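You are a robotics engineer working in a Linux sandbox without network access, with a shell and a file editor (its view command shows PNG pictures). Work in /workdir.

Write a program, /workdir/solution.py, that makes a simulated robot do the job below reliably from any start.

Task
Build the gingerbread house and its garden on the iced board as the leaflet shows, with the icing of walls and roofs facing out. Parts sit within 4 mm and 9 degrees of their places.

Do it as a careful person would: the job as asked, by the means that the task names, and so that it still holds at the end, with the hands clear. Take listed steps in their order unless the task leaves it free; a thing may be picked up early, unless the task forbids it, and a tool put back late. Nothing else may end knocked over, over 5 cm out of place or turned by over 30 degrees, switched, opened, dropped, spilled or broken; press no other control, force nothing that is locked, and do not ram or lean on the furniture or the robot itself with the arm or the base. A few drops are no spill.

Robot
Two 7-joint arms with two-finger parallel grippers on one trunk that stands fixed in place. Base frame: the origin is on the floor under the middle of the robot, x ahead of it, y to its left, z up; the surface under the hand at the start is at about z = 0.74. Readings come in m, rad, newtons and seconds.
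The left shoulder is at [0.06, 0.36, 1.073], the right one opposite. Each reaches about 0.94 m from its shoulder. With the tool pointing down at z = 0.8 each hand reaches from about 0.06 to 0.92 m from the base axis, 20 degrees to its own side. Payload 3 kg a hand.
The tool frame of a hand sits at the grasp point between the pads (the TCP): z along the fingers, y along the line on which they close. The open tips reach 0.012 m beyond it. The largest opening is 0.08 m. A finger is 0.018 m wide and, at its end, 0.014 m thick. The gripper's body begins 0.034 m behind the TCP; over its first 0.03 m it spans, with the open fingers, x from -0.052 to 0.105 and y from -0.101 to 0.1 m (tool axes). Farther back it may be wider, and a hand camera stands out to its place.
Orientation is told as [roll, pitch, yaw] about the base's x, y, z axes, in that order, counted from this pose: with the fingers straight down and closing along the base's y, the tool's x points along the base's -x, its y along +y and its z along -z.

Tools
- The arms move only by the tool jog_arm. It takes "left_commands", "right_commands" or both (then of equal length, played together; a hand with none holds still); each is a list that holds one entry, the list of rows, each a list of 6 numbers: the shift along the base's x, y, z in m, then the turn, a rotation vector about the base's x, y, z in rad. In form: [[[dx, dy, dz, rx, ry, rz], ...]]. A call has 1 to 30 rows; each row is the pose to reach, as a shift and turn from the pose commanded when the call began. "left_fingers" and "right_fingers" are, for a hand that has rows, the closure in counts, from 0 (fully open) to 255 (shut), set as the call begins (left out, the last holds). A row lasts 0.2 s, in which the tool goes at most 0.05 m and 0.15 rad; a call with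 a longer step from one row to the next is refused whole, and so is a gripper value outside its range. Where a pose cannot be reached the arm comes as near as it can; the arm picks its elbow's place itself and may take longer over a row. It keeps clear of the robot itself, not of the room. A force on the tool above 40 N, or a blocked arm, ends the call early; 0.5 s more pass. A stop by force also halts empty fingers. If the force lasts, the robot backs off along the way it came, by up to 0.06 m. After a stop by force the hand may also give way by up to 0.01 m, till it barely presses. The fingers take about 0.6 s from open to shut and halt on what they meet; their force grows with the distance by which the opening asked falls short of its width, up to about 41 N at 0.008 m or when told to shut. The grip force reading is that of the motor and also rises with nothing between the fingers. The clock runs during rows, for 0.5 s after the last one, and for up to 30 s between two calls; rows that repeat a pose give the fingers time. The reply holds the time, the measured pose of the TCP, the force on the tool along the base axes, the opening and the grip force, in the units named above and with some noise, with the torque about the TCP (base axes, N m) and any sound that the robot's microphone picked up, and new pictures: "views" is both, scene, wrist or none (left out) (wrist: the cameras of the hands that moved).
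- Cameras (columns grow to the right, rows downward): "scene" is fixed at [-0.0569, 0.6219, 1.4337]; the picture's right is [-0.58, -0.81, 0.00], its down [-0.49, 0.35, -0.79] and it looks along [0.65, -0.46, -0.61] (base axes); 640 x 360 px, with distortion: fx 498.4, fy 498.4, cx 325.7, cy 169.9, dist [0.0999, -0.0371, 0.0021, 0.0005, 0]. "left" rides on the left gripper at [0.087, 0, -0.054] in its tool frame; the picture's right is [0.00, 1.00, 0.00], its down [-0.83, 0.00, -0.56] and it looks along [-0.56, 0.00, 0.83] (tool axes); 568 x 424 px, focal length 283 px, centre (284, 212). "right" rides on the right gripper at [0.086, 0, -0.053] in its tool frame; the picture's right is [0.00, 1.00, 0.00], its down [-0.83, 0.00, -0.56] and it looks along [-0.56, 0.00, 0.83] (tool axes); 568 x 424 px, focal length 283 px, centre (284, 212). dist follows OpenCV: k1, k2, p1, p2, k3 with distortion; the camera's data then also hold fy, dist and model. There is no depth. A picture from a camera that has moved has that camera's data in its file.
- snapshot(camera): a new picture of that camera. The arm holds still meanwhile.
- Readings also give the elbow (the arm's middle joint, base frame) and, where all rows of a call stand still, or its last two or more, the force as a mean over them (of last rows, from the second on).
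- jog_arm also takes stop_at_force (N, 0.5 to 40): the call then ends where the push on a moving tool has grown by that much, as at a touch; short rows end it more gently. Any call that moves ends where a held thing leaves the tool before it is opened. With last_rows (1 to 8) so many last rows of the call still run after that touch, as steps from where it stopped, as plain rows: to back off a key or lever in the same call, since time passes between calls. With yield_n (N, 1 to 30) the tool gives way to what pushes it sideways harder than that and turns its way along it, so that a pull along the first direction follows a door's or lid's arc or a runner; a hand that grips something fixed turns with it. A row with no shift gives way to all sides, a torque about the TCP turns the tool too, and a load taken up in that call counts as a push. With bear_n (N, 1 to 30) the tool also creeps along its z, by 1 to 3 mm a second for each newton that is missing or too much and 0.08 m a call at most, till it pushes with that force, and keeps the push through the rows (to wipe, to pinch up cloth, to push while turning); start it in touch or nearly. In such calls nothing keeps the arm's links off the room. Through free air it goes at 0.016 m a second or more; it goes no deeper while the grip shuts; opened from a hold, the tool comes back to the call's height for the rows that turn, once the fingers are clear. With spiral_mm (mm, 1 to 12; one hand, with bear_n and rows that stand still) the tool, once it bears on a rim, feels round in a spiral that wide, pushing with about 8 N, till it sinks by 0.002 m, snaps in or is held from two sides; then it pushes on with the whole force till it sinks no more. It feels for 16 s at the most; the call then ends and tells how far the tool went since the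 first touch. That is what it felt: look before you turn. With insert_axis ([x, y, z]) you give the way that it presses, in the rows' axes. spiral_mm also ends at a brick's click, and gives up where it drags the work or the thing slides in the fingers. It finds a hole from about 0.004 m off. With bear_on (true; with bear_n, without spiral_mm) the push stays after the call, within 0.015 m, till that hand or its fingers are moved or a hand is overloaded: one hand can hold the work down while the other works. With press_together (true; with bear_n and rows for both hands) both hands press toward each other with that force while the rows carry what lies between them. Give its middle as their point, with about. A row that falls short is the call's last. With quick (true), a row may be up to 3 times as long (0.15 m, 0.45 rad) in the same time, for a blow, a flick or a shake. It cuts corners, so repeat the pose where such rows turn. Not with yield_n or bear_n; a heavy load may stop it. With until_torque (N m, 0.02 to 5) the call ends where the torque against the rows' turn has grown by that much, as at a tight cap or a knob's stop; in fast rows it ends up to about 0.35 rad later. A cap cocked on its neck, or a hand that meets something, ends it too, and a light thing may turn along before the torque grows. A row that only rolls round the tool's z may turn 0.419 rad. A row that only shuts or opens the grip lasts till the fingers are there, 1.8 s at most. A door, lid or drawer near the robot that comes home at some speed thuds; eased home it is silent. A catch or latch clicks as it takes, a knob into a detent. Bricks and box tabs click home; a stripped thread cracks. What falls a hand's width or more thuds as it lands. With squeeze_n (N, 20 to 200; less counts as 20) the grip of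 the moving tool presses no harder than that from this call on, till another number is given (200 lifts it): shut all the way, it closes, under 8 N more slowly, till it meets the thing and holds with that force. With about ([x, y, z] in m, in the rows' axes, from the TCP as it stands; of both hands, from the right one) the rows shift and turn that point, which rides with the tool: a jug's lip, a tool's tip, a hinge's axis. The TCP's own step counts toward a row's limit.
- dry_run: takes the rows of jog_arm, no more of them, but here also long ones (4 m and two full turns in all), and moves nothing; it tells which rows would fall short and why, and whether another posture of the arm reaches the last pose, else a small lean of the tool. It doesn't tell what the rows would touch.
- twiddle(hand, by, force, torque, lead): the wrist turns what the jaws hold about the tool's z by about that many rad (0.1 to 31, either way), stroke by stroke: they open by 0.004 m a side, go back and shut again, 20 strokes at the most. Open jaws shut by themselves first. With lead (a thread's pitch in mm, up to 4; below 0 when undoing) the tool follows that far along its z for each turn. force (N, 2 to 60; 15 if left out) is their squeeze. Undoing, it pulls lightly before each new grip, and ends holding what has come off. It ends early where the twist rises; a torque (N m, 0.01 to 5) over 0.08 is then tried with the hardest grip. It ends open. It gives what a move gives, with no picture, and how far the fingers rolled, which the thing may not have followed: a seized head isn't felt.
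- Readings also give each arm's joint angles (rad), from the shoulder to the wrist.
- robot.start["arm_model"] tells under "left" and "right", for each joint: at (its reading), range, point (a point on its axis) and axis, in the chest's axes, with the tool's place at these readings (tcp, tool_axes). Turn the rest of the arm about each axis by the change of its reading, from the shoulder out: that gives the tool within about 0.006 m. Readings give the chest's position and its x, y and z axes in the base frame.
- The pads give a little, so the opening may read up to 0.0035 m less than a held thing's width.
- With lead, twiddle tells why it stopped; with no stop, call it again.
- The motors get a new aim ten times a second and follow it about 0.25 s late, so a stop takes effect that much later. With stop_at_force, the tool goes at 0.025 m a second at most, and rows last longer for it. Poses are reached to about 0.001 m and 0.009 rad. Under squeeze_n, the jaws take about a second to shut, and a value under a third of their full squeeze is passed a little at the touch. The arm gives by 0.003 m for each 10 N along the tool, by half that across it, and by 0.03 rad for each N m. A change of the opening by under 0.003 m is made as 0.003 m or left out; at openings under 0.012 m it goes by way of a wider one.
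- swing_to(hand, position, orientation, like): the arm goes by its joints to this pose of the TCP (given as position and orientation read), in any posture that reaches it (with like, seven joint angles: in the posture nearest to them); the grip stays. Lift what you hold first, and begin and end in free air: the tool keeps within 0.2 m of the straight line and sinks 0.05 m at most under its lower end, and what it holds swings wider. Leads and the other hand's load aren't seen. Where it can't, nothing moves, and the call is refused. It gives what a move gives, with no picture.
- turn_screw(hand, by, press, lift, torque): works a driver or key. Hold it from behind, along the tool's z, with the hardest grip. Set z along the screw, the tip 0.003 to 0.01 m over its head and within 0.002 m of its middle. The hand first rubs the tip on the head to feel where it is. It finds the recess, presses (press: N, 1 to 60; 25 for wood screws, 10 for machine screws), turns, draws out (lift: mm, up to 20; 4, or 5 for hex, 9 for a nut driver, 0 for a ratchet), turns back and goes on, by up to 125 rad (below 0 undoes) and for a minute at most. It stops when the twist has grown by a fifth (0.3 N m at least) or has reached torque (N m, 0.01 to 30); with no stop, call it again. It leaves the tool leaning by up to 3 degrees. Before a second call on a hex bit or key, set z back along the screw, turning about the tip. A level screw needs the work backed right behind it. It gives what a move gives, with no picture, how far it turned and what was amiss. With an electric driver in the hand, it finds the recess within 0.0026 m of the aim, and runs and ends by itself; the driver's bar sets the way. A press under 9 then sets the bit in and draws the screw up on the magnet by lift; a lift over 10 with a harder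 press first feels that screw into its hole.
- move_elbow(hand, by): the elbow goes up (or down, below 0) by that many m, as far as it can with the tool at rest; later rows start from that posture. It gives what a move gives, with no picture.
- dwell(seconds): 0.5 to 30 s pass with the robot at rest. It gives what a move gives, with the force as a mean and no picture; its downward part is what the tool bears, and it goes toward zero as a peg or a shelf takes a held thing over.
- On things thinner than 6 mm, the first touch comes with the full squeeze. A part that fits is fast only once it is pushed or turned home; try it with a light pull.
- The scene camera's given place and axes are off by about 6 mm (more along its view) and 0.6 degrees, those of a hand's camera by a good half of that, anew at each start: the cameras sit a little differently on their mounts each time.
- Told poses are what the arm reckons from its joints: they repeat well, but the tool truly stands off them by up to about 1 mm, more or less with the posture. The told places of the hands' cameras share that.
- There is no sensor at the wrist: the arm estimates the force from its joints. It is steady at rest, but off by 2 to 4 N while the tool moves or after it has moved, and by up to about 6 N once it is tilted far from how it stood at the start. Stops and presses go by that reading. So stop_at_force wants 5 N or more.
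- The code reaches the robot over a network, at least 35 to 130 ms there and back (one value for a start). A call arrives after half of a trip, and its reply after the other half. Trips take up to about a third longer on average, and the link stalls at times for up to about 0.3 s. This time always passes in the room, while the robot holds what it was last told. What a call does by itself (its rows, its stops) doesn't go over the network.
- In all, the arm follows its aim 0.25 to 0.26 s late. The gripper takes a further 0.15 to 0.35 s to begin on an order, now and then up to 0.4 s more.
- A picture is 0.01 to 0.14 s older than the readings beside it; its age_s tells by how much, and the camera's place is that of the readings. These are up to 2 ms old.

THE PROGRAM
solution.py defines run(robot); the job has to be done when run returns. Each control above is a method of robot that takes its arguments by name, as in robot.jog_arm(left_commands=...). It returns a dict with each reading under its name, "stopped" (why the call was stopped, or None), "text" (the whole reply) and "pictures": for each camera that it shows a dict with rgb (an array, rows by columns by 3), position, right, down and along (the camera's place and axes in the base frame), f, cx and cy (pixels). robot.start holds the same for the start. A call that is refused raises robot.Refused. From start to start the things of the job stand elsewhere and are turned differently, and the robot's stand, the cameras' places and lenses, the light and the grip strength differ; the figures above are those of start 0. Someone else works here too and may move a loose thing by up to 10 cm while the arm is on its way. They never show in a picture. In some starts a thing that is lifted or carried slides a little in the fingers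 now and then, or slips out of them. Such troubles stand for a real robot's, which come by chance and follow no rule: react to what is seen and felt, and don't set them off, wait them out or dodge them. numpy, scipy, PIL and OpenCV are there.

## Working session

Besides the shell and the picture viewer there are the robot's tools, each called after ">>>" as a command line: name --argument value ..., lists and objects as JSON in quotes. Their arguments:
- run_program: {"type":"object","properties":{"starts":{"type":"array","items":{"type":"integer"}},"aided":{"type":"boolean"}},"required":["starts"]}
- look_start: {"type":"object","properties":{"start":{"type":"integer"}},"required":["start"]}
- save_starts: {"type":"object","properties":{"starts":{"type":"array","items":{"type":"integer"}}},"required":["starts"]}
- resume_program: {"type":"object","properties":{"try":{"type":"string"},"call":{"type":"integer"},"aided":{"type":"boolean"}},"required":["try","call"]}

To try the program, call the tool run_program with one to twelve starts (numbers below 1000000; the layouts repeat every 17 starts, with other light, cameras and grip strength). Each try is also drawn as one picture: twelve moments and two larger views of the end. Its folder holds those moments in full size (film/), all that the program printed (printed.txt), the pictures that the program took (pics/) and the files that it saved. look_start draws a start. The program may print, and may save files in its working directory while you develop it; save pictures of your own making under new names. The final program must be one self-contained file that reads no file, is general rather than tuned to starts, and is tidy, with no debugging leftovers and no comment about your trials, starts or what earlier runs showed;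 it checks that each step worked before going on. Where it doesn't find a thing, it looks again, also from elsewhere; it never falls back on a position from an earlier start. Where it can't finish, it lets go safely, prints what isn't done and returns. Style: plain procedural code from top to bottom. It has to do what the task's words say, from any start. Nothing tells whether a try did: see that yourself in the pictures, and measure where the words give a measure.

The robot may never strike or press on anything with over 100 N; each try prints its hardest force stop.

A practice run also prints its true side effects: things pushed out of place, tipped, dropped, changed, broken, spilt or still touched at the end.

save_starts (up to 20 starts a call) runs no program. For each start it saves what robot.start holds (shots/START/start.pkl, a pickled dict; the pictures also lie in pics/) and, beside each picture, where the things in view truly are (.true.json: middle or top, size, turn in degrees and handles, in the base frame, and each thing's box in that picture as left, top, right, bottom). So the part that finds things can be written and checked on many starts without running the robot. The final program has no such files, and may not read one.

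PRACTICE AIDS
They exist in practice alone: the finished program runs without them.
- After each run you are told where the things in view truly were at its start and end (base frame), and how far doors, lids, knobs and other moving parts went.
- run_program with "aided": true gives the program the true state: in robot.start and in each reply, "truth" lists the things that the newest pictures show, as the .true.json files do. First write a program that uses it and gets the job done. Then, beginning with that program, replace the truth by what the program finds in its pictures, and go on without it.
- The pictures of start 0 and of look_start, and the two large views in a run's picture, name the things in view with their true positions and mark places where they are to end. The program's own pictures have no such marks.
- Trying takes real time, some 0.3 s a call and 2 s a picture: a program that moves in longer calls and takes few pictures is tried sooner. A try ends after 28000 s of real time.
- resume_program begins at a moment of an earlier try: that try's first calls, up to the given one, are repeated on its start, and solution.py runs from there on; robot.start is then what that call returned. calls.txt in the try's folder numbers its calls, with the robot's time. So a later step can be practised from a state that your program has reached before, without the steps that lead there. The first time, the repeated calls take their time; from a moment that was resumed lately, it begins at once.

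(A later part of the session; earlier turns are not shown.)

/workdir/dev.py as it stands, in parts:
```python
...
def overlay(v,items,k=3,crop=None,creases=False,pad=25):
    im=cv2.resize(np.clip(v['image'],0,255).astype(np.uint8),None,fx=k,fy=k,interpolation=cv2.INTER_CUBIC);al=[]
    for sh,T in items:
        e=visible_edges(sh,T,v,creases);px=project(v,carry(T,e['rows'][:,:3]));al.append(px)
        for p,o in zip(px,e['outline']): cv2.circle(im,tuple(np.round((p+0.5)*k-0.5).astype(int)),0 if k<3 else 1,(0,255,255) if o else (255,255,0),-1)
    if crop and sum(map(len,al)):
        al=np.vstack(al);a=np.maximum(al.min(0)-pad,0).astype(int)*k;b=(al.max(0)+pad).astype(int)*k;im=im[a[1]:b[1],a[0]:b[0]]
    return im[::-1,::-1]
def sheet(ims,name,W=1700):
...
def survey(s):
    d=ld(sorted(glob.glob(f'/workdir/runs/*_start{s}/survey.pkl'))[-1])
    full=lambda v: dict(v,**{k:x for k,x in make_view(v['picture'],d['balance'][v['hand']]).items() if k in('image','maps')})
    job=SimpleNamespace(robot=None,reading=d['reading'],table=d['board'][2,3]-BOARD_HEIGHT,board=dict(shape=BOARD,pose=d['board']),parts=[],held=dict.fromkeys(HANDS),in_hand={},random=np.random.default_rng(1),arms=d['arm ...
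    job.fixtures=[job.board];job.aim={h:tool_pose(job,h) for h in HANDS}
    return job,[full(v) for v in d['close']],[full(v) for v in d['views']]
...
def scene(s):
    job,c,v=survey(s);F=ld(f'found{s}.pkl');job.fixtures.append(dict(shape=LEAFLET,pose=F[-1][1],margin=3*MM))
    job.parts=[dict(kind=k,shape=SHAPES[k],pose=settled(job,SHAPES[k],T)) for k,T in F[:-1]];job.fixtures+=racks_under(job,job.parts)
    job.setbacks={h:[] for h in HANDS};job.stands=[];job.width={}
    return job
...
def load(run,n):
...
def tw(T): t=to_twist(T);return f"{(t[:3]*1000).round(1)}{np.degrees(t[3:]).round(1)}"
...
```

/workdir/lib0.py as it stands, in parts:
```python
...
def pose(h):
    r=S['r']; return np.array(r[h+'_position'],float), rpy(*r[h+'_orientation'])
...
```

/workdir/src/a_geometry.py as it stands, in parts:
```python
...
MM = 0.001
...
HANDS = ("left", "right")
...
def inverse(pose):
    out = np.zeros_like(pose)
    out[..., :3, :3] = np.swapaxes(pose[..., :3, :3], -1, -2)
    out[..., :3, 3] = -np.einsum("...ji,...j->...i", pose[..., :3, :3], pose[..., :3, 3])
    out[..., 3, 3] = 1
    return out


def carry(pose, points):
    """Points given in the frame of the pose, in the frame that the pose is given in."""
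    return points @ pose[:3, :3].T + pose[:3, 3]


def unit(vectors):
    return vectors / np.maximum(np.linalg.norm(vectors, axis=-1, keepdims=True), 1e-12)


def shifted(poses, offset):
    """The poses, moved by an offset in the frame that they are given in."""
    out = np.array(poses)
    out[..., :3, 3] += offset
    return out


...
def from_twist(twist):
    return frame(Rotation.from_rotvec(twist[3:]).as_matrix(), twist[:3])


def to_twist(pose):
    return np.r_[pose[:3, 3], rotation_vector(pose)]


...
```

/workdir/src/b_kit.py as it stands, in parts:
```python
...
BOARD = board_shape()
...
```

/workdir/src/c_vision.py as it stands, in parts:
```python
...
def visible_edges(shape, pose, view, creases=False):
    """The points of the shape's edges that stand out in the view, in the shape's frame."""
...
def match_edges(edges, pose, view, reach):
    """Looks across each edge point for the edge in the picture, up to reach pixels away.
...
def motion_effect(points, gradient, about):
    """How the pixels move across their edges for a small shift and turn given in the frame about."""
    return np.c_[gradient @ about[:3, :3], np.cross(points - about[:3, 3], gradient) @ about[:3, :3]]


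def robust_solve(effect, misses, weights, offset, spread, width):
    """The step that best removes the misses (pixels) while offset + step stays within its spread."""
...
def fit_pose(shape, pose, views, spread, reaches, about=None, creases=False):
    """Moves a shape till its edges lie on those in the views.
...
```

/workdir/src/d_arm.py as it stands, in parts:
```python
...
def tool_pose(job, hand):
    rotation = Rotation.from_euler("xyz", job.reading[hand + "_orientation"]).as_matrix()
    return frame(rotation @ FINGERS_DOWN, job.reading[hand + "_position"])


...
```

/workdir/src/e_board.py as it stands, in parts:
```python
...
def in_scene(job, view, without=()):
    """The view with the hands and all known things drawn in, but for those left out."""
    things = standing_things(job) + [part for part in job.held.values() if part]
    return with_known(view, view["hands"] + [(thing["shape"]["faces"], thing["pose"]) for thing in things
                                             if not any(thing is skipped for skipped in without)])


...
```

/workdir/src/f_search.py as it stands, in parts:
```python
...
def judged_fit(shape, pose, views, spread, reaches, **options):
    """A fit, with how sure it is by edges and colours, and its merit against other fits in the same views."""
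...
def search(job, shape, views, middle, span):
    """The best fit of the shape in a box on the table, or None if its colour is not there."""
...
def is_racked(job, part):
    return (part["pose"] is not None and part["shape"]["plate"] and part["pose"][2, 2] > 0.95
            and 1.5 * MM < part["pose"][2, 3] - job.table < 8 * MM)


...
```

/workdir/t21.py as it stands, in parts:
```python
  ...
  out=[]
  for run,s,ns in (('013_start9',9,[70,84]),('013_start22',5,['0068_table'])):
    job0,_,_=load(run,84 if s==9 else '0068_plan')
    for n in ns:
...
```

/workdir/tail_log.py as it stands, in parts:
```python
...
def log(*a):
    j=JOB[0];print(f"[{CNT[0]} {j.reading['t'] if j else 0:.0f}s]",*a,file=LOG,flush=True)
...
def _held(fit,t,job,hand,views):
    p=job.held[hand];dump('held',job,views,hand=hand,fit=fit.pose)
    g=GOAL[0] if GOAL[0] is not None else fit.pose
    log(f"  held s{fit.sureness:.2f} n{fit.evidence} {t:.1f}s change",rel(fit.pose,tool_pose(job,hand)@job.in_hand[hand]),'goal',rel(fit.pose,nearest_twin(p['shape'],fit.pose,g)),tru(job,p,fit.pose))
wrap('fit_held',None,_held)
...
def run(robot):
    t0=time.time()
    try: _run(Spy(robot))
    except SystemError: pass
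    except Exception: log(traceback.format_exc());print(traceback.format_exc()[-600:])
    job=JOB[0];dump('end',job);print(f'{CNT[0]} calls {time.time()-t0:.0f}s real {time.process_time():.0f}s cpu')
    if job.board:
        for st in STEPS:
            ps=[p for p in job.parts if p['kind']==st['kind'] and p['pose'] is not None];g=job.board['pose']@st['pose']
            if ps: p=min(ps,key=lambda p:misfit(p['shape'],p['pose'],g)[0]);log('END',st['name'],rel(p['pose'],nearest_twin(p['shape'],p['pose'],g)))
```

```bash
cd /workdir && export OMP_NUM_THREADS=1 OPENBLAS_NUM_THREADS=1 && cat > t22.py <<'E'
from dev import *
from t21 import exact
import sys
def bundle(job,views,things,reaches,sag=(0.4*MM,0.0007),bias=1,off=0.6,edge=0.3):
    n=len(things);first=[t['pose'] for t in things]
    mounts=dict(job.mount);offs={h:np.zeros(3) for h in HANDS};sags=[np.zeros(6) for _ in views];eb=np.zeros(2)
    spread=np.concatenate([[.05,.05,.05,.001,.001,.05]]+[[.003,.003,.001,.02,.003,.03]]*(n-1)+[np.repeat([6*MM,.01],3)]*2+[np.repeat([off*MM+1e-9,1e-9],3)]*2+[np.repeat(sag,3)]*len(views)+[[edge+1e-9]*6])
    X=np.zeros((len(spread)//6,6));X[n]=to_twist(mounts['left']);X[n+1]=to_twist(mounts['right']);X[0,3:5]=first[0][2,1],-first[0][2,0]
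    first[0]=first[0]@inverse(from_twist(X[0]))
    for it,reach in enumerate(reaches):
        rows=[]
        for t,f,x in zip(things,first,X): t['pose']=f@from_twist(x)
        for k,v in enumerate(views):
            h=HANDS.index(v['hand'])
            v['camera']=shifted(v['told'],X[n+2+h,:3])@from_twist(X[n+4+k])@from_twist(X[n+h])
            if it%3==0:
                v['w']=in_scene(job,v);v['e']=[visible_edges(t['shape'],t['pose'],v['w']) for t in things]
            for j,(t,e) in enumerate(zip(things,v['e'])):
                pts,g,m,wt,_=match_edges(e,t['pose'],v,reach)
                if not len(pts): continue
                E=np.zeros((len(pts),len(X),6));E[:,j]=motion_effect(pts,g,t['pose']);E[:,n+h]=E[:,n+4+k]=-motion_effect(pts,g,v['camera']);E[:,n+2+h,:3]=-g
                E[:,-1,(j>0)+2*h]=1
                rows.append((E.reshape(len(pts),-1),m-X[-1,(j>0)+2*h],wt*e['telling']))
        E,m,wt=[np.concatenate(c) for c in zip(*rows)]
        X+=robust_solve(E,m,wt,X.ravel(),spread,max(reach/4,.6)).reshape(-1,6)
    for t,f,x in zip(things,first,X): t['pose']=f@from_twist(x)
    tr=wt/(1+(m/.7)**2)**2;sd=np.sqrt(np.diag(np.linalg.inv(E.T@(E*tr[:,None])+np.diag(spread**-2.)))).reshape(-1,6)
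    return X,sd
f=lambda x:f"{(x[:3]*1000).round(1)}{np.degrees(x[3:]).round(2)}"
for s in map(int,sys.argv[1:]):
    print('start',s)
    for mode in ('close','all','all0','exact'):
        job=scene(s);_,c,w=survey(s);views=c if mode=='close' else c+w
        if mode=='close': print('old',{h:tw(job.mount[h]) for h in HANDS},tw(job.board['pose']))
        things=[job.board]+([p for p in job.parts if is_racked(job,p)] if mode!='close' else [])
        if mode=='exact': 
            continue
        t0=time.time();X,sd=bundle(job,views,things,(4,3,3,2,2,2),edge=0 if mode=='all0' else .3);n=len(things)
        err=np.array([t['pose'][:3,3]-np.r_[(t['pose'][:2,3]*200).round()/200,.744] for t in things[1:]]).reshape(-1,3)*1000
        print(mode,f'{time.time()-t0:.0f}s',tw(job.board['pose']),'L',f(X[n]),'R',f(X[n+1]),'off',(X[n+2:n+4,:3]*1000).round(1).ravel(),'eb',X[-1,:4].round(2),'sd',(sd[n,:3]*1000).round(2),'sag',(X[n+4:-1,:3].std(0)*1000).round(2),'parts',err.mean(0).round(1) if n>1 else '',err.std(0).round(1) if n>1 else '')
E
python t22.py 9 0 > o1.txt & python t22.py 3 7 14 > o2.txt; wait; cat o1.txt o2.txt
```

```text
start 9
old {'left': '[ 1.4  2.2 -3.9][ 0.2 -0.1  0.1]', 'right': '[ 0.9 -1.   2.5][-0.1  0.2 -0.4]'} [719.9 199.9 761.2][ 0.   0.  -0.2]
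close 1s [720.  199.7 761.3][-0.   0.  -0.1] L [ 0.4  1.2 -4.2][-0.02  0.01  0.04] R [ 0.6 -0.9  2. ][-0.13  0.25 -0.49] off [-0.1  0.5  0.1  0.1 -0.5 -0.1] eb [0.03 0.   0.18 0.  ] sd [0.47 0.5  0.47] sag [0.1  0.12 0.07] parts  
all 4s [719.9 199.7 761.2][-0.  0. -0.] L [-0.   1.3 -4.2][-0.04  0.02  0.  ] R [ 0.6 -0.6  2. ][-0.11  0.27 -0.52] off [-0.1  0.6 -0.1  0.1 -0.6 -0.3] eb [0.03 0.03 0.18 0.01] sd [0.22 0.27 0.3 ] sag [0.13 0.12 0.13] parts [-0.  -0.3 -0.5] [0.3 0.2 0.5]
all0 4s [719.9 199.6 761.3][-0. -0. -0.] L [-0.   1.3 -4.2][-0.04  0.03  0.  ] R [ 0.7 -0.6  2.2][-0.09  0.26 -0.52] off [-0.1  0.6 -0.   0.1 -0.5 -0.3] eb [ 0.  0.  0. -0.] sd [0.22 0.27 0.3 ] sag [0.15 0.11 0.12] parts [-0.1 -0.3 -0.5] [0.3 0.1 0.5]
start 0
old {'left': '[ 2.6 -0.3  1.6][-0.   0.1 -0. ]', 'right': '[ 0.8 -2.2 -7.5][ 0.2 -0.3  0.2]'} [618.4  50.3 760.9][-0.1 -0.   0.2]
close 1s [618.7  50.1 761.2][-0.1 -0.   0. ] L [ 2.3 -0.1  1.4][-0.1   0.05  0.1 ] R [ 1.5 -1.7 -8.4][ 0.23 -0.44  0.27] off [-0.3  0.5  0.1  0.3 -0.5 -0.1] eb [0.06 0.   0.15 0.  ] sd [0.44 0.46 0.49] sag [0.15 0.29 0.27] parts  
all 4s [619.2  49.7 760.9][-0.   0.1 -0. ] L [1.9 0.6 1.3][-0.03  0.07  0.14] R [ 0.7 -3.  -8.8][ 0.05 -0.41  0.32] off [ 0.1  0.5 -0.5 -0.  -0.3 -0.5] eb [ 0.06  0.    0.09 -0.02] sd [0.24 0.27 0.31] sag [0.15 0.13 0.19] parts [-0.8 -0.2 -0.9] [0.2 0.2 0.3]
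all0 4s [619.2  49.7 761. ][-0.   0.1  0. ] L [1.9 0.5 1.4][-0.03  0.08  0.14] R [ 0.7 -3.1 -8.7][ 0.05 -0.42  0.31] off [ 0.1  0.4 -0.4 -0.  -0.3 -0.5] eb [ 0.  0.  0. -0.] sd [0.24 0.27 0.31] sag [0.13 0.12 0.18] parts [-0.8 -0.2 -0.9] [0.2 0.2 0.3]
start 3
old {'left': '[-2.3 -0.9  1.2][-0.2  0.1  0.1]', 'right': '[-2.2  1.2 -1.8][-0.1  0.2  0. ]'} [719.2  -0.3 761.4][ 0.  -0.1 -0.1]
close 1s [719.8  -0.4 761.5][ 0.   0.  -0.1] L [-1.4 -0.6  0.4][-0.26  0.03  0.01] R [-1.6  0.8 -3.5][-0.19  0.05 -0.04] off [-0.2  0.2  0.   0.2 -0.2 -0. ] eb [0.47 0.   0.54 0.  ] sd [0.31 0.4  0.64] sag [0.08 0.09 0.17] parts  
all 4s [719.9  -0.3 761.2][0.  0.1 0. ] L [-1.5 -0.5  0.7][-0.25  0.04 -0.05] R [-1.8  1.  -3.4][-0.18  0.09 -0.1 ] off [-0.   0.4 -0.   0.2 -0.5 -0.3] eb [ 0.46 -0.11  0.52 -0.12] sd [0.18 0.27 0.4 ] sag [0.17 0.12 0.15] parts [ 0.  -0.3 -0.5] [0.3 0.4 0.4]
all0 4s [719.8  -0.4 761.6][ 0. -0.  0.] L [-1.9 -0.7  1.3][-0.24  0.1  -0.05] R [-1.7  0.8 -2.6][-0.16  0.07 -0.12] off [-0.   0.1  0.2  0.3 -0.2 -0. ] eb [ 0. -0.  0. -0.] sd [0.19 0.27 0.4 ] sag [0.12 0.1  0.13] parts [-0.1 -0.2 -0.7] [0.4 0.3 0.4]
start 7
old {'left': '[-5.   1.4  5. ][ 0.5 -0.1 -0.5]', 'right': '[-1.6 -2.8  6.3][-0.2  0.2 -0.2]'} [718.9  99.8 761.2][-0.  -0.1  0.2]
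close 1s [719.1 100.  760.9][-0.  -0.1  0.2] L [-4.8  0.8  4.5][ 0.42 -0.13 -0.51] R [-1.3 -2.8  6.6][-0.22  0.22 -0.2 ] off [ 0.2  0.1 -0.1 -0.2 -0.1  0.1] eb [0.09 0.   0.18 0.  ] sd [0.38 0.37 0.48] sag [0.37 0.24 0.44] parts  
all 4s [719.6  99.9 761.2][-0.  0. -0.] L [-4.5  1.   4.2][ 0.46 -0.23 -0.31] R [-0.9 -3.3  5.8][-0.32  0.13  0.02] off [ 0.6  0.3 -0.  -0.5 -0.1 -0.1] eb [ 0.08  0.    0.12 -0.  ] sd [0.2  0.24 0.31] sag [0.16 0.18 0.17] parts [-0.4 -0.1 -0.6] [0.2 0.2 0.4]
all0 4s [719.6  99.9 761.2][-0.  0. -0.] L [-4.6  1.   4.3][ 0.47 -0.23 -0.31] R [-0.9 -3.3  5.9][-0.31  0.13  0.02] off [ 0.6  0.2 -0.  -0.5 -0.  -0.1] eb [ 0.  0.  0. -0.] sd [0.2  0.24 0.31] sag [0.16 0.17 0.17] parts [-0.4 -0.1 -0.6] [0.2 0.1 0.4]
start 14
old {'left': '[-0.   0.7 -0.9][-0.   0.4  0.5]', 'right': '[1.1 2.  4.2][-0.5  0.4  0.1]'} [569.5 149.5 760.8][-0.  -0.1 -0.2]
close 1s [570.1 149.4 760.8][-0.  -0.  -0.1] L [ 0.6  0.7 -1.7][-0.12  0.36  0.46] R [0.7 2.  3.4][-0.57  0.4   0.01] off [-0.1 -0.2 -0.1  0.1  0.2  0.1] eb [0.46 0.   0.17 0.  ] sd [0.49 0.51 0.45] sag [0.18 0.17 0.25] parts  
all 3s [570.2 149.3 760.7][-0.  0. -0.] L [ 0.2  1.2 -1.8][-0.06  0.37  0.35] R [1.4 2.5 2.9][-0.54  0.38 -0.08] off [ 0.1  0.1 -0.3 -0.1 -0.3 -0.6] eb [ 0.45 -0.14  0.16 -0.06] sd [0.24 0.28 0.3 ] sag [0.16 0.12 0.19] parts [ 0.1 -0.6 -1. ] [0.2 0.2 0.4]
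all0 4s [570.1 149.4 761. ][-0.1 -0.  -0. ] L [ 0.1  1.2 -1.3][-0.01  0.4   0.35] R [1.5 2.5 3. ][-0.55  0.36 -0.08] off [ 0.2 -0.2 -0.3 -0.2 -0.  -0.5] eb [ 0. -0.  0. -0.] sd [0.24 0.28 0.3 ] sag [0.13 0.11 0.17] parts [-0.  -0.6 -1.1] [0.3 0.2 0.4]
```

```bash
cd /workdir && export OMP_NUM_THREADS=1 OPENBLAS_NUM_THREADS=1 && sed -i 's/^for s in map(int,sys.argv\[1:\]):/for s in map(int,sys.argv[1:] if __name__=="__main__" else []):/' t22.py && cat > t23.py <<'E'
from t22 import *
import re
run=sys.argv[1];first={'013_start9':(84,70),'013_start22':('0068_plan','0068_table')}[run]
job0,_,_=load(run,first[0]);_,vs,_=load(run,first[1])
things=[job0.board]+[p for p in job0.parts if is_racked(job0,p)]
X,sd=bundle(job0,vs,things,(4,3,3,2,2,2),edge=0);n=len(things)
M={h:from_twist(X[n+k]) for k,h in enumerate(HANDS)};O={h:X[n+2+k,:3] for k,h in enumerate(HANDS)};B=job0.board['pose']
print(tw(B),{h:(f(X[n+k]),(O[h]*1000).round(1)) for k,h in enumerate(HANDS)})
L={};bias={}
for k,h in enumerate(HANDS):
    own=[v for v in vs if v['hand']==h];T=np.array([v['hands'][k][1] for v in own])
    A=np.concatenate([np.c_[t[:3,:3],np.eye(3)] for t in T]);y=np.concatenate([v['told'][:3,3]-t[:3,3] for v,t in zip(own,T)])
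    x=np.linalg.lstsq(A,y,rcond=None)[0];L[h]=x[:3];bias[h]=x[3:];print(h,(x*1000).round(2))
logs=open(f'runs/{run}/log.txt').read()
for fn in sorted(glob.glob(f'runs/{run}/d*_held.pkl')):
    c=int(fn.split('/d')[-1][:4]);job,vs,d=load(run,f'{c:04d}_held');h=d['hand'];part=job.held[h];sh=part['shape']
    if c>400: break
    m=re.search(rf'\[{c} \d+s\]   held.*TRUE\[(.*?)\]',logs);cc=carry(d['fit'],sh['corners']);true=(cc.min(0)+cc.max(0))/2+np.array(m.group(1).split(),float)/1000
    dB=B@inverse(job.board['pose']);job.board['pose']=B
    vv=[]
    for v in vs:
        v=dict(v,camera=shifted(v['told'],O[v['hand']])@M[v['hand']])
        seen=fit_pose(BOARD,B,[in_scene(job,v,[job.board])],np.repeat([.5*MM,.001],3),(4,3,2,2),v['camera'])[0]
        vv.append(dict(v,camera=B@inverse(seen)@v['camera'],by_arm=v['camera']))
    own=[v for v in vv if v['hand']==h][0]
    tool=own['camera']@inverse(own['by_arm'])@shifted(tool_pose(job,h),O[h]+bias[h])
    seen=[in_scene(job,v,[part]) for v in vv]
    fit=judged_fit(sh,d['fit'],seen,np.array([4*MM,2*MM,4*MM,.03,.07,.03]),(5,4,3,2,2,2),about=tool,creases=True)
    cc=carry(fit.pose,sh['corners']);ih=inverse(tool)@fit.pose;gy=carry(inverse(fit.pose),tool[:3,3])
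    print(c,part['kind'][:8],h[0],f's{fit.sureness:.2f}','old',m.group(1),'new',((true-(cc.min(0)+cc.max(0))/2)*1000).round(1),'tcp in part',(gy*1000).round(1),'n',np.degrees(ih[[0,2],1]).round(1),'bias_y',round((bias[h]@fit.pose[:3,1])*1000,1),'sag',[np.linalg.norm((v['camera']-v['by_arm'])[:3,3]*1000).round(1) for v in vv])
E
python t23.py 013_start9 > o1.txt & python t23.py 013_start22 > o2.txt; wait; cat o1.txt o2.txt | sed 's/np.float64//g'
```

```text
[720.1 199.7 761.3][0. 0. 0.] {'left': ('[ 0.1  1.2 -4. ][-0.04  0.05  0.01]', array([-0.1,  0.5, -0. ])), 'right': ('[ 0.5 -0.6  2.4][-0.14  0.29 -0.53]', array([ 0.1, -0.4, -0.4]))}
left [ 86.68  -0.05 -53.7   -0.26  -0.71  -0.51]
right [ 86.67  -0.05 -53.36  -0.04   0.02   0.21]
133 side wal l s0.89 old  0.4 -0.1  1.1 new [ 0.3 -0.2  0.9] tcp in part [45.6 -0.2 61.4] n [-0.1  0.1] bias_y 0.7 sag [(0.7), (0.8)]
137 side wal l s0.98 old 0.  0.4 0.5 new [-0.1  0.3  0.4] tcp in part [45.1 -0.4 62.2] n [ 0.1 -0.2] bias_y 0.7 sag [(0.7), (0.7)]
141 side wal l s0.95 old 0.3 0.5 0.5 new [0.3 0.3 0.2] tcp in part [45.  -0.4 62.1] n [ 0.1 -0.2] bias_y 0.7 sag [(0.7), (0.8)]
160 side wal l s0.95 old  0.8 -0.3  0.9 new [ 0.6 -0.4  0.9] tcp in part [-34.4  -0.1  62.8] n [ 0.1 -0.1] bias_y -0.7 sag [(0.4), (0.2)]
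164 side wal l s0.96 old 0.8 0.6 0.9 new [0.5 0.5 0.7] tcp in part [-33.9  -0.1  62.3] n [0.1 0. ] bias_y -0.7 sag [(0.2), (0.2)]
168 side wal l s0.93 old 0.6 0.6 1.4 new [0.3 0.5 1.1] tcp in part [-34.3  -0.   62.5] n [0.1 0. ] bias_y -0.7 sag [(0.3), (0.2)]
171 side wal l s0.92 old  0.8 -0.1  0.7 new [ 0.4 -0.3  0.4] tcp in part [-34.1  -0.3  62.1] n [ 0.  -0.3] bias_y -0.7 sag [(0.3), (0.2)]
175 side wal l s0.92 old 0.7 0.3 0.9 new [0.4 0.2 0.7] tcp in part [-34.   -0.1  62.4] n [0. 0.] bias_y -0.7 sag [(0.3), (0.2)]
179 side wal l s0.97 old 0.6 0.2 0.1 new [ 0.5  0.2 -0.3] tcp in part [-34.   -0.4  62.2] n [-0.1  0.1] bias_y -0.7 sag [(0.4), (0.2)]
182 side wal l s0.97 old  1.1 -0.1  0.7 new [ 0.9 -0.   0.5] tcp in part [-33.9  -0.2  62.7] n [-0.1  0.2] bias_y -0.7 sag [(0.3), (0.2)]
202 window g r s0.83 old  0.8 -0.6  0.6 new [0.2 0.4 0.5] tcp in part [ 1.   0.  90.2] n [0. 0.] bias_y -0.0 sag [(0.6), (0.3)]
206 window g r s0.83 old  0.3 -0.9  0.5 new [-0.3  0.3  0.5] tcp in part [ 0.8 -0.1 90.1] n [-0.1  0.1] bias_y -0.0 sag [(0.5), (0.3)]
209 window g r s0.87 old  0.7 -0.6  1.2 new [-0.   0.5  1.1] tcp in part [ 1.2  0.1 90.4] n [-0.2  0.1] bias_y -0.0 sag [(0.7), (0.3)]
251 window g l s0.96 old -0.1  0.6  1.3 new [-0.  -0.2  1. ] tcp in part [-56.3   0.5  49.3] n [-0.  0.] bias_y 0.3 sag [(0.4), (0.3)]
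255 window g l s0.95 old -0.6 -0.   1.5 new [-0.6 -0.2  0.9] tcp in part [-55.9   0.3  48.8] n [0.1 0. ] bias_y 0.3 sag [(0.4), (0.2)]
260 window g l s0.97 old  0.3 -0.1  0.4 new [ 0.1 -0.7  0.2] tcp in part [-56.    0.6  49.5] n [-0.1 -0.1] bias_y 0.3 sag [(0.7), (0.2)]
280 door gab l s0.78 old  1.5 -0.4  1.1 new [1.6 1.5 0.8] tcp in part [ 0.4  0.  84.2] n [-1.5  1.3] bias_y -0.2 sag [(0.4), (0.6)]
284 door gab l s0.79 old  0.4 -1.2  2.7 new [-0.4  0.2  1. ] tcp in part [ 1.2 -0.6 84. ] n [-0.   0.1] bias_y -0.3 sag [(0.4), (0.6)]
288 door gab l s0.82 old  0.9 -0.4  3.1 new [1.  1.8 1.9] tcp in part [ 0.1 -0.1 84.9] n [-1.4  1.2] bias_y -0.2 sag [(0.4), (0.6)]
292 door gab l s0.79 old  0.3 -0.5  2.6 new [-0.8  0.8  1.4] tcp in part [ 1.2 -0.3 83.8] n [0. 0.] bias_y -0.3 sag [(0.3), (0.6)]
297 door gab l s0.84 old -0.  -1.3  2.3 new [-0.5  0.4  1.2] tcp in part [ 1.2 -0.5 84. ] n [0.  0.1] bias_y -0.3 sag [(0.4), (0.6)]
300 door gab l s0.79 old -0.  -1.4  2.2 new [-0.   0.8  0.9] tcp in part [ 1.5 -0.5 84.2] n [0.1 0.1] bias_y -0.3 sag [(0.5), (0.6)]
304 door gab l s0.80 old  0.  -2.3  2.5 new [0.2 0.1 1.3] tcp in part [ 1.4 -0.3 83.9] n [0.1 0. ] bias_y -0.3 sag [(0.1), (0.6)]
309 door gab l s0.75 old -0.9 -1.8  2.4 new [-2.1 -0.5  1.9] tcp in part [ 2.  -0.5 84. ] n [ 1.5 -0.9] bias_y -0.3 sag [(0.2), (0.6)]
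312 door gab l s0.80 old  0.4 -2.2  2.6 new [0.6 0.  1.4] tcp in part [ 1.4 -0.3 84. ] n [-0.   0.2] bias_y -0.3 sag [(0.4), (0.6)]
316 door gab l s0.81 old -0.6 -2.2  3.  new [-0.4  0.2  1.6] tcp in part [ 1.3 -0.2 84.4] n [0.  0.1] bias_y -0.3 sag [(0.4), (0.6)]
321 door gab l s0.83 old  0.4 -2.5  1.7 new [ 0.4 -0.7  0.9] tcp in part [ 2.  -0.5 83.5] n [ 0.2 -0. ] bias_y -0.3 sag [(0.4), (0.6)]
346 door l s0.72 old -0.4  0.8 -0.  new [-0.3  1.  -0.2] tcp in part [-8.   0.3 41.4] n [-1.1  1.1] bias_y -0.4 sag [(0.7), (0.3)]
349 door l s0.58 old -0.7  0.1 -0.2 new [-0.8  0.1 -0.3] tcp in part [-7.8  0.3 42.8] n [-0.3  0. ] bias_y -0.4 sag [(0.7), (0.4)]
354 door l s0.62 old -0.3 -0.5  1.7 new [-0.5 -0.5  0.9] tcp in part [-7.4  0.2 43.2] n [-0.3  0.4] bias_y -0.4 sag [(0.6), (0.4)]
357 door l s0.60 old -0.7 -0.   0.7 new [-0.8  0.1  0.2] tcp in part [-7.8  0.2 42.8] n [-0.1  0.3] bias_y -0.4 sag [(0.7), (0.4)]
361 door l s0.57 old -1.  -0.7  0.  new [-1.1 -0.8 -0.1] tcp in part [-7.5  0.  43.1] n [0.7 0.7] bias_y -0.4 sag [(0.6), (0.4)]
365 door l s0.66 old -0.9 -0.3  4.3 new [-0.8 -0.1  2.7] tcp in part [-10.1   0.3  44.9] n [-0.2 -0.2] bias_y -0.4 sag [(0.8), (0.4)]
368 door l s0.60 old -0.6 -0.4 -0.1 new [-0.9 -0.4 -0.4] tcp in part [-7.5  0.  42.9] n [-0.1 -0.1] bias_y -0.4 sag [(0.7), (0.4)]
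371 door l s0.58 old -1.  -0.8  0.8 new [-0.5 -0.2  0.2] tcp in part [-7.8  0.3 42.9] n [0.8 0.4] bias_y -0.4 sag [(0.6), (0.4)]
376 door l s0.61 old -1.3 -1.2  1.8 new [-0.7 -0.5  0.6] tcp in part [-7.8  0.2 42.9] n [ 0.5 -0. ] bias_y -0.4 sag [(0.7), (0.4)]
379 door l s0.78 old -1.5 -1.9  0.5 new [-1.1 -1.1 -0. ] tcp in part [-9.   0.1 43. ] n [ 0.6 -0.3] bias_y -0.4 sag [(0.5), (0.4)]
383 door l s0.63 old  0.3 -0.8  1.5 new [ 0.3 -0.7  1.2] tcp in part [-7.8  0.1 43.6] n [ 1.7 -0.6] bias_y -0.4 sag [(0.6), (0.4)]
387 door l s0.71 old  0.2 -0.3  1.4 new [ 0.6 -0.   2.1] tcp in part [-7.4 -0.2 44.9] n [ 2.4 -0.3] bias_y -0.4 sag [(0.6), (0.4)]
390 door l s0.64 old -0.4 -1.1  1.2 new [-0.6 -1.   0.9] tcp in part [-7.  -0.1 44. ] n [ 1.4 -1.2] bias_y -0.4 sag [(0.6), (0.4)]
394 door l s0.62 old -0.8 -1.4  0.4 new [-1.  -1.3  0.3] tcp in part [-7.4  0.1 43.3] n [ 1.7 -1.1] bias_y -0.4 sag [(0.6), (0.4)]
398 door l s0.73 old 2.  0.4 5.8 new [1.1 0.5 3.8] tcp in part [-6.9  0.2 46. ] n [0.5 0.1] bias_y -0.4 sag [(0.7), (0.4)]
[619.8   0.7 761.5][ 0. -0.  0.] {'left': ('[ 1.6  0.1 -1.1][-0.4   0.18  0.13]', array([-0.3, -0.4, -0. ])), 'right': ('[0.5 3.4 0.6][-0.13 -0.04  0.11]', array([ 0.5,  0.6, -0.5]))}
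left [ 86.6    0.11 -53.48  -0.16   0.8   -0.36]
right [ 86.46   0.   -53.53   0.17   0.13   0.  ]
83 side wal l s0.97 old  0.5 -1.3  0.1 new [-0.2 -1.   0. ] tcp in part [-35.3   0.4  60. ] n [-0.   0.4] bias_y -0.8 sag [(0.3), (0.9)]
87 side wal l s0.95 old  0.7 -1.3  0.3 new [-0.  -1.2  0.2] tcp in part [-35.6   0.4  60.2] n [0.2 0. ] bias_y -0.8 sag [(0.2), (0.9)]
90 side wal l s0.94 old  0.3 -1.8  0.9 new [-0.3 -1.4  0.8] tcp in part [-35.4   0.2  60.2] n [ 0.3 -0.1] bias_y -0.8 sag [(0.5), (0.9)]
110 side wal r s0.91 old  0.6 -0.9  0.2 new [ 0.3 -0.5 -0. ] tcp in part [35.1  0.5 60.3] n [-0.3  0.3] bias_y 0.1 sag [(1.1), (0.5)]
113 side wal r s0.92 old  0.2 -0.9  0.3 new [-0.2 -0.5  0.2] tcp in part [35.2  0.2 60.7] n [-0.2 -0. ] bias_y 0.1 sag [(1.1), (0.5)]
116 side wal r s0.90 old  0.6 -0.9  0.5 new [ 0.2 -0.6  0.4] tcp in part [35.2  0.3 60.3] n [-0.1 -0.1] bias_y 0.1 sag [(1.2), (0.5)]
174 window g r s0.88 old  0.1 -1.2  0.6 new [-0.5 -0.7  0.3] tcp in part [15.9 -0.1 72. ] n [-0.2  0.2] bias_y -0.2 sag [(0.6), (0.3)]
178 window g r s0.86 old  0.5 -0.8  1.  new [-0.1 -0.3  0.7] tcp in part [15.9 -0.3 71.9] n [-0.   0.2] bias_y -0.2 sag [(0.6), (0.2)]
183 window g r s0.85 old  0.3 -1.   0.3 new [-0.4 -0.5  0.2] tcp in part [15.6  0.  71.7] n [0.  0.4] bias_y -0.2 sag [(0.8), (0.2)]
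202 door gab l s0.81 old -0.3 -0.6  0.9 new [-0.7 -2.1  0.8] tcp in part [-0.2 -0.5 82.4] n [ 1. -1.] bias_y -0.1 sag [(0.3), (1.0)]
206 door gab l s0.84 old -0.1 -0.6  0.9 new [-0.5 -1.6  0.6] tcp in part [-0.8 -0.4 82.2] n [ 0.9 -1.3] bias_y -0.2 sag [(0.2), (1.2)]
211 door gab l s0.68 old -0.8 -0.7  0.6 new [-1.3 -1.9  1.2] tcp in part [-0.5 -0.5 82.3] n [ 0.9 -1.5] bias_y -0.2 sag [(0.3), (1.0)]
232 door r s0.92 old  0.1 -2.7 -0.3 new [ 0.4 -0.5  0.7] tcp in part [-0.  -0.2 34.7] n [ 1.2 -1. ] bias_y -0.2 sag [(0.0), (0.2)]
235 door r s0.87 old -0.  -0.4 -0.1 new [-0.5 -1.  -0.4] tcp in part [-0.1  0.3 34.6] n [ 1.1 -0.8] bias_y -0.2 sag [(0.0), (0.2)]
239 door r s0.82 old  0.1 -0.1 -0.2 new [-0.5 -0.6 -0.4] tcp in part [-0.1 -0.4 34.7] n [ 0.8 -0.4] bias_y -0.2 sag [(0.0), (0.2)]
243 door r s0.93 old  0.1 -1.   0.5 new [-0.5 -0.9  0.1] tcp in part [-0.1 -0.2 34.6] n [ 1.2 -0.9] bias_y -0.2 sag [(0.0), (0.1)]
246 door r s0.82 old  0.8 -1.6 -0.  new [ 0.1 -1.2 -0.1] tcp in part [-0.4  0.2 34.7] n [ 1.2 -0.9] bias_y -0.2 sag [(0.0), (0.2)]
249 door r s0.95 old  0.7 -0.1  0.3 new [ 0.  -0.5 -0.2] tcp in part [ 0.  -0.3 34.8] n [ 0.9 -0.7] bias_y -0.2 sag [(0.0), (0.1)]
253 door r s0.92 old  1.  -0.2  0.4 new [ 0.6 -0.2  0.4] tcp in part [ 0.1 -0.2 35.6] n [ 1.6 -1.2] bias_y -0.2 sag [(0.0), (0.1)]
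275 door l s0.91 old  0.3 -0.8  0.5 new [-0.4 -0.4  0.1] tcp in part [-7.6  0.6 43.2] n [-1.  0.] bias_y 0.7 sag [(0.3), (0.5)]
279 door l s0.58 old  0.6 -0.3 -0.4 new [-0.  -0.4 -0.4] tcp in part [-7.   0.1 43.7] n [-0.4  0.8] bias_y 0.8 sag [(0.2), (0.5)]
282 door l s0.67 old -0.5 -1.1 -0.1 new [-0.7 -0.9  1.9] tcp in part [-8.  -0.3 45.2] n [-0.3  1.4] bias_y 0.8 sag [(0.2), (0.5)]
```

```bash
cd /workdir && export OMP_NUM_THREADS=1 OPENBLAS_NUM_THREADS=1 && cat > t24.py <<'E'
from dev import *
import sys
ims=[]
for a in sys.argv[1:]:
    run,n=a.split(':');job,vs,d=load(run,f'{int(n):04d}_held');part=job.held[d['hand']]
    for v in vs:
        w=in_scene(job,v,[part]);im=overlay(w,[(part['shape'],d['fit'])],k=3,crop=True,creases=True,pad=20)
        ims.append(im)
sheet(ims,'a')
E
python t24.py 013_start22:206 013_start9:365 013_start9:361
```

```text
(no output)
```

View /workdir/pics/a.png

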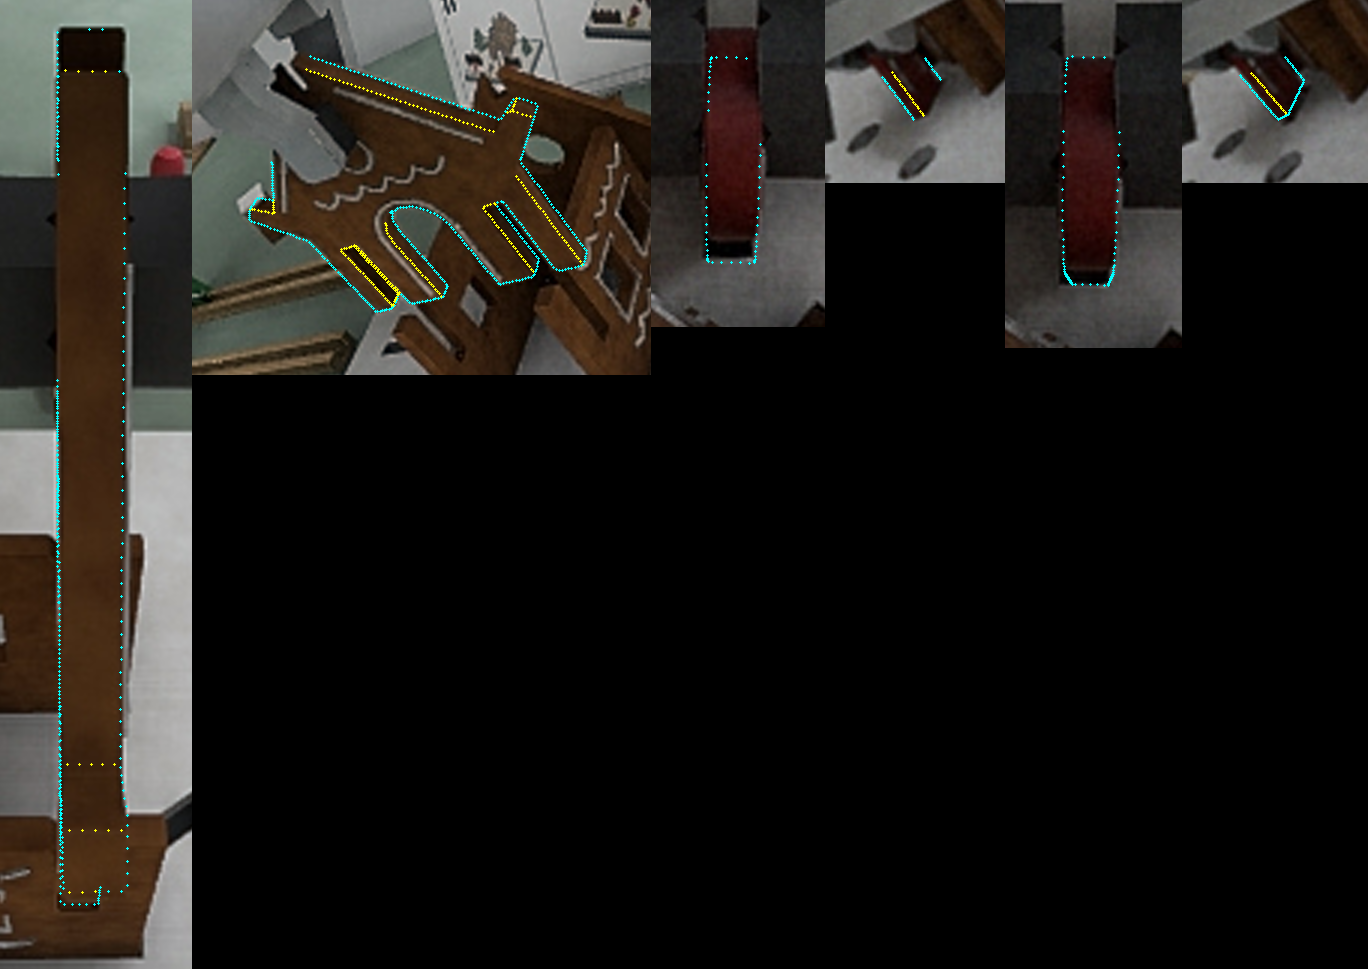

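```bash
cd /workdir && export OMP_NUM_THREADS=1 OPENBLAS_NUM_THREADS=1 && grep -E "PLACED|END door" runs/013_start22/log.txt | cut -c1-150; cat > t25.py <<'E'
from t22 import *
holes=BOARD['solids'][0]['rings']
res={}
for s in (9,0,3,7,14):
    job=scene(s);_,c,w=survey(s);things=[job.board]+[p for p in job.parts if is_racked(job,p)]
    X,sd=bundle(job,c+w,things,(4,3,3,2,2,2),edge=0);B=job.board['pose']
    for j,ring in enumerate(holes):
        xy=ring*(1,-1);cen=xy.mean(0);ax=unit(xy[1]-xy[0]) if j==1 else np.array([1.,0]);ay=np.array([-ax[1],ax[0]]);rows=[]
        for v in c:
            e=v['e'][0];loc=e['rows'][:,:2]
            on=np.array([abs(cv2.pointPolygonTest(xy.astype(np.float32)*1000,tuple(p*1000),True))<.1 for p in loc],bool)
            e={k:x[on] for k,x in e.items()};pts,g,m,wt,_=match_edges(e,B,v,2)
            if not len(pts): continue
            g=(g@B[:3,:3])[:,:2];r=e['rows'][:,:2]-cen;n=(e['rows'][:,6:8]+e['rows'][:,9:11]);n=unit(n)
            rows.append((np.c_[g,r[:,0]*g[:,1]-r[:,1]*g[:,0],-np.sum(g*n,1)*np.abs(n@ax),-np.sum(g*n,1)*np.abs(n@ay)],m,wt))
        E,m,wt=[np.concatenate(cc) for cc in zip(*rows)]
        x=robust_solve(E,m,wt,np.zeros(5),np.array([.005,.005,.05,.005,.005]),.7);res.setdefault(j,[]).append(x*(1000,1000,57.3,1000,1000))
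for j,r in res.items(): print((holes[j].mean(0)*(1000,-1000)).round(),np.mean(r,0).round(2),np.std(r,0).round(2))
E
python t25.py
```

```text
[94 175s]   PLACED side wall [ 0.5 -0.2 -0.1][ 0.   0.1 -0. ] TRUE[ 0.3 -1.9  0.7] yaw180.0 tilt0
[120 224s]   PLACED side wall [ 0.  -0.4 -0.1][0.  0.1 0.2] TRUE[ 0.5 -0.7  0.7] yaw0.0 tilt0
[187 370s]   PLACED window gable [-0.2 -0.2 -0.1][ 0.   0.1 -0.6] TRUE[ 0.6 -0.8  1.2] yaw90.0 tilt0
[215 428s]   PLACED door gable [0.6 0.4 0. ][0.  0.1 0.4] TRUE[-0.1 -1.   1.2] yaw-91.0 tilt1
[257 496s]   PLACED door [0.7 2.4 0. ][-0.   0.   2.1] TRUE[-0.3 -1.8  0.8] yaw89.0 tilt0
[286 550s]   PLACED door [-0.6  0.5  0. ][0.  0.1 0.1] TRUE[ 0.4 -1.2  0.8] yaw35.0 tilt0
[286 550s] END door [-0.6  0.5  0. ][0.  0.1 0.1]
[-0. -0.] [-0.01 -0.01  0.   -0.   -0.01] [0.03 0.02 0.   0.04 0.01]
[-27.   5.] [ 0.07 -0.05  0.04 -0.44 -0.26] [0.05 0.06 0.16 0.16 0.17]
[40. 33.] [ 0.01 -0.08  0.01 -0.39 -0.3 ] [0.05 0.05 0.03 0.19 0.18]
[ 40. 108.] [ 0.   -0.06  0.08 -0.12 -0.29] [0.03 0.1  0.02 0.16 0.1 ]
[-90.  93.] [ 0.04 -0.08  0.02 -0.13 -0.37] [0.1  0.08 0.02 0.14 0.15]
[-58. -30.] [ 0.03  0.03 -0.13 -0.24 -0.3 ] [0.07 0.03 0.04 0.13 0.14]
[-92. -30.] [-0.    0.02 -0.08 -0.14 -0.28] [0.09 0.05 0.12 0.13 0.12]
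[ 40. -33.] [ 0.    0.01  0.   -0.39 -0.29] [0.05 0.02 0.02 0.17 0.18]
[  40. -108.] [-0.01  0.03 -0.09 -0.17 -0.33] [0.04 0.07 0.03 0.17 0.13]
[-90. -93.] [ 0.04  0.03  0.   -0.15 -0.4 ] [0.09 0.06 0.02 0.15 0.13]
[-58.  30.] [-0.02 -0.04  0.03 -0.21 -0.3 ] [0.08 0.05 0.13 0.14 0.14]
[-92.  30.] [ 0.04 -0.02 -0.06 -0.2  -0.24] [0.09 0.07 0.11 0.13 0.14]
```

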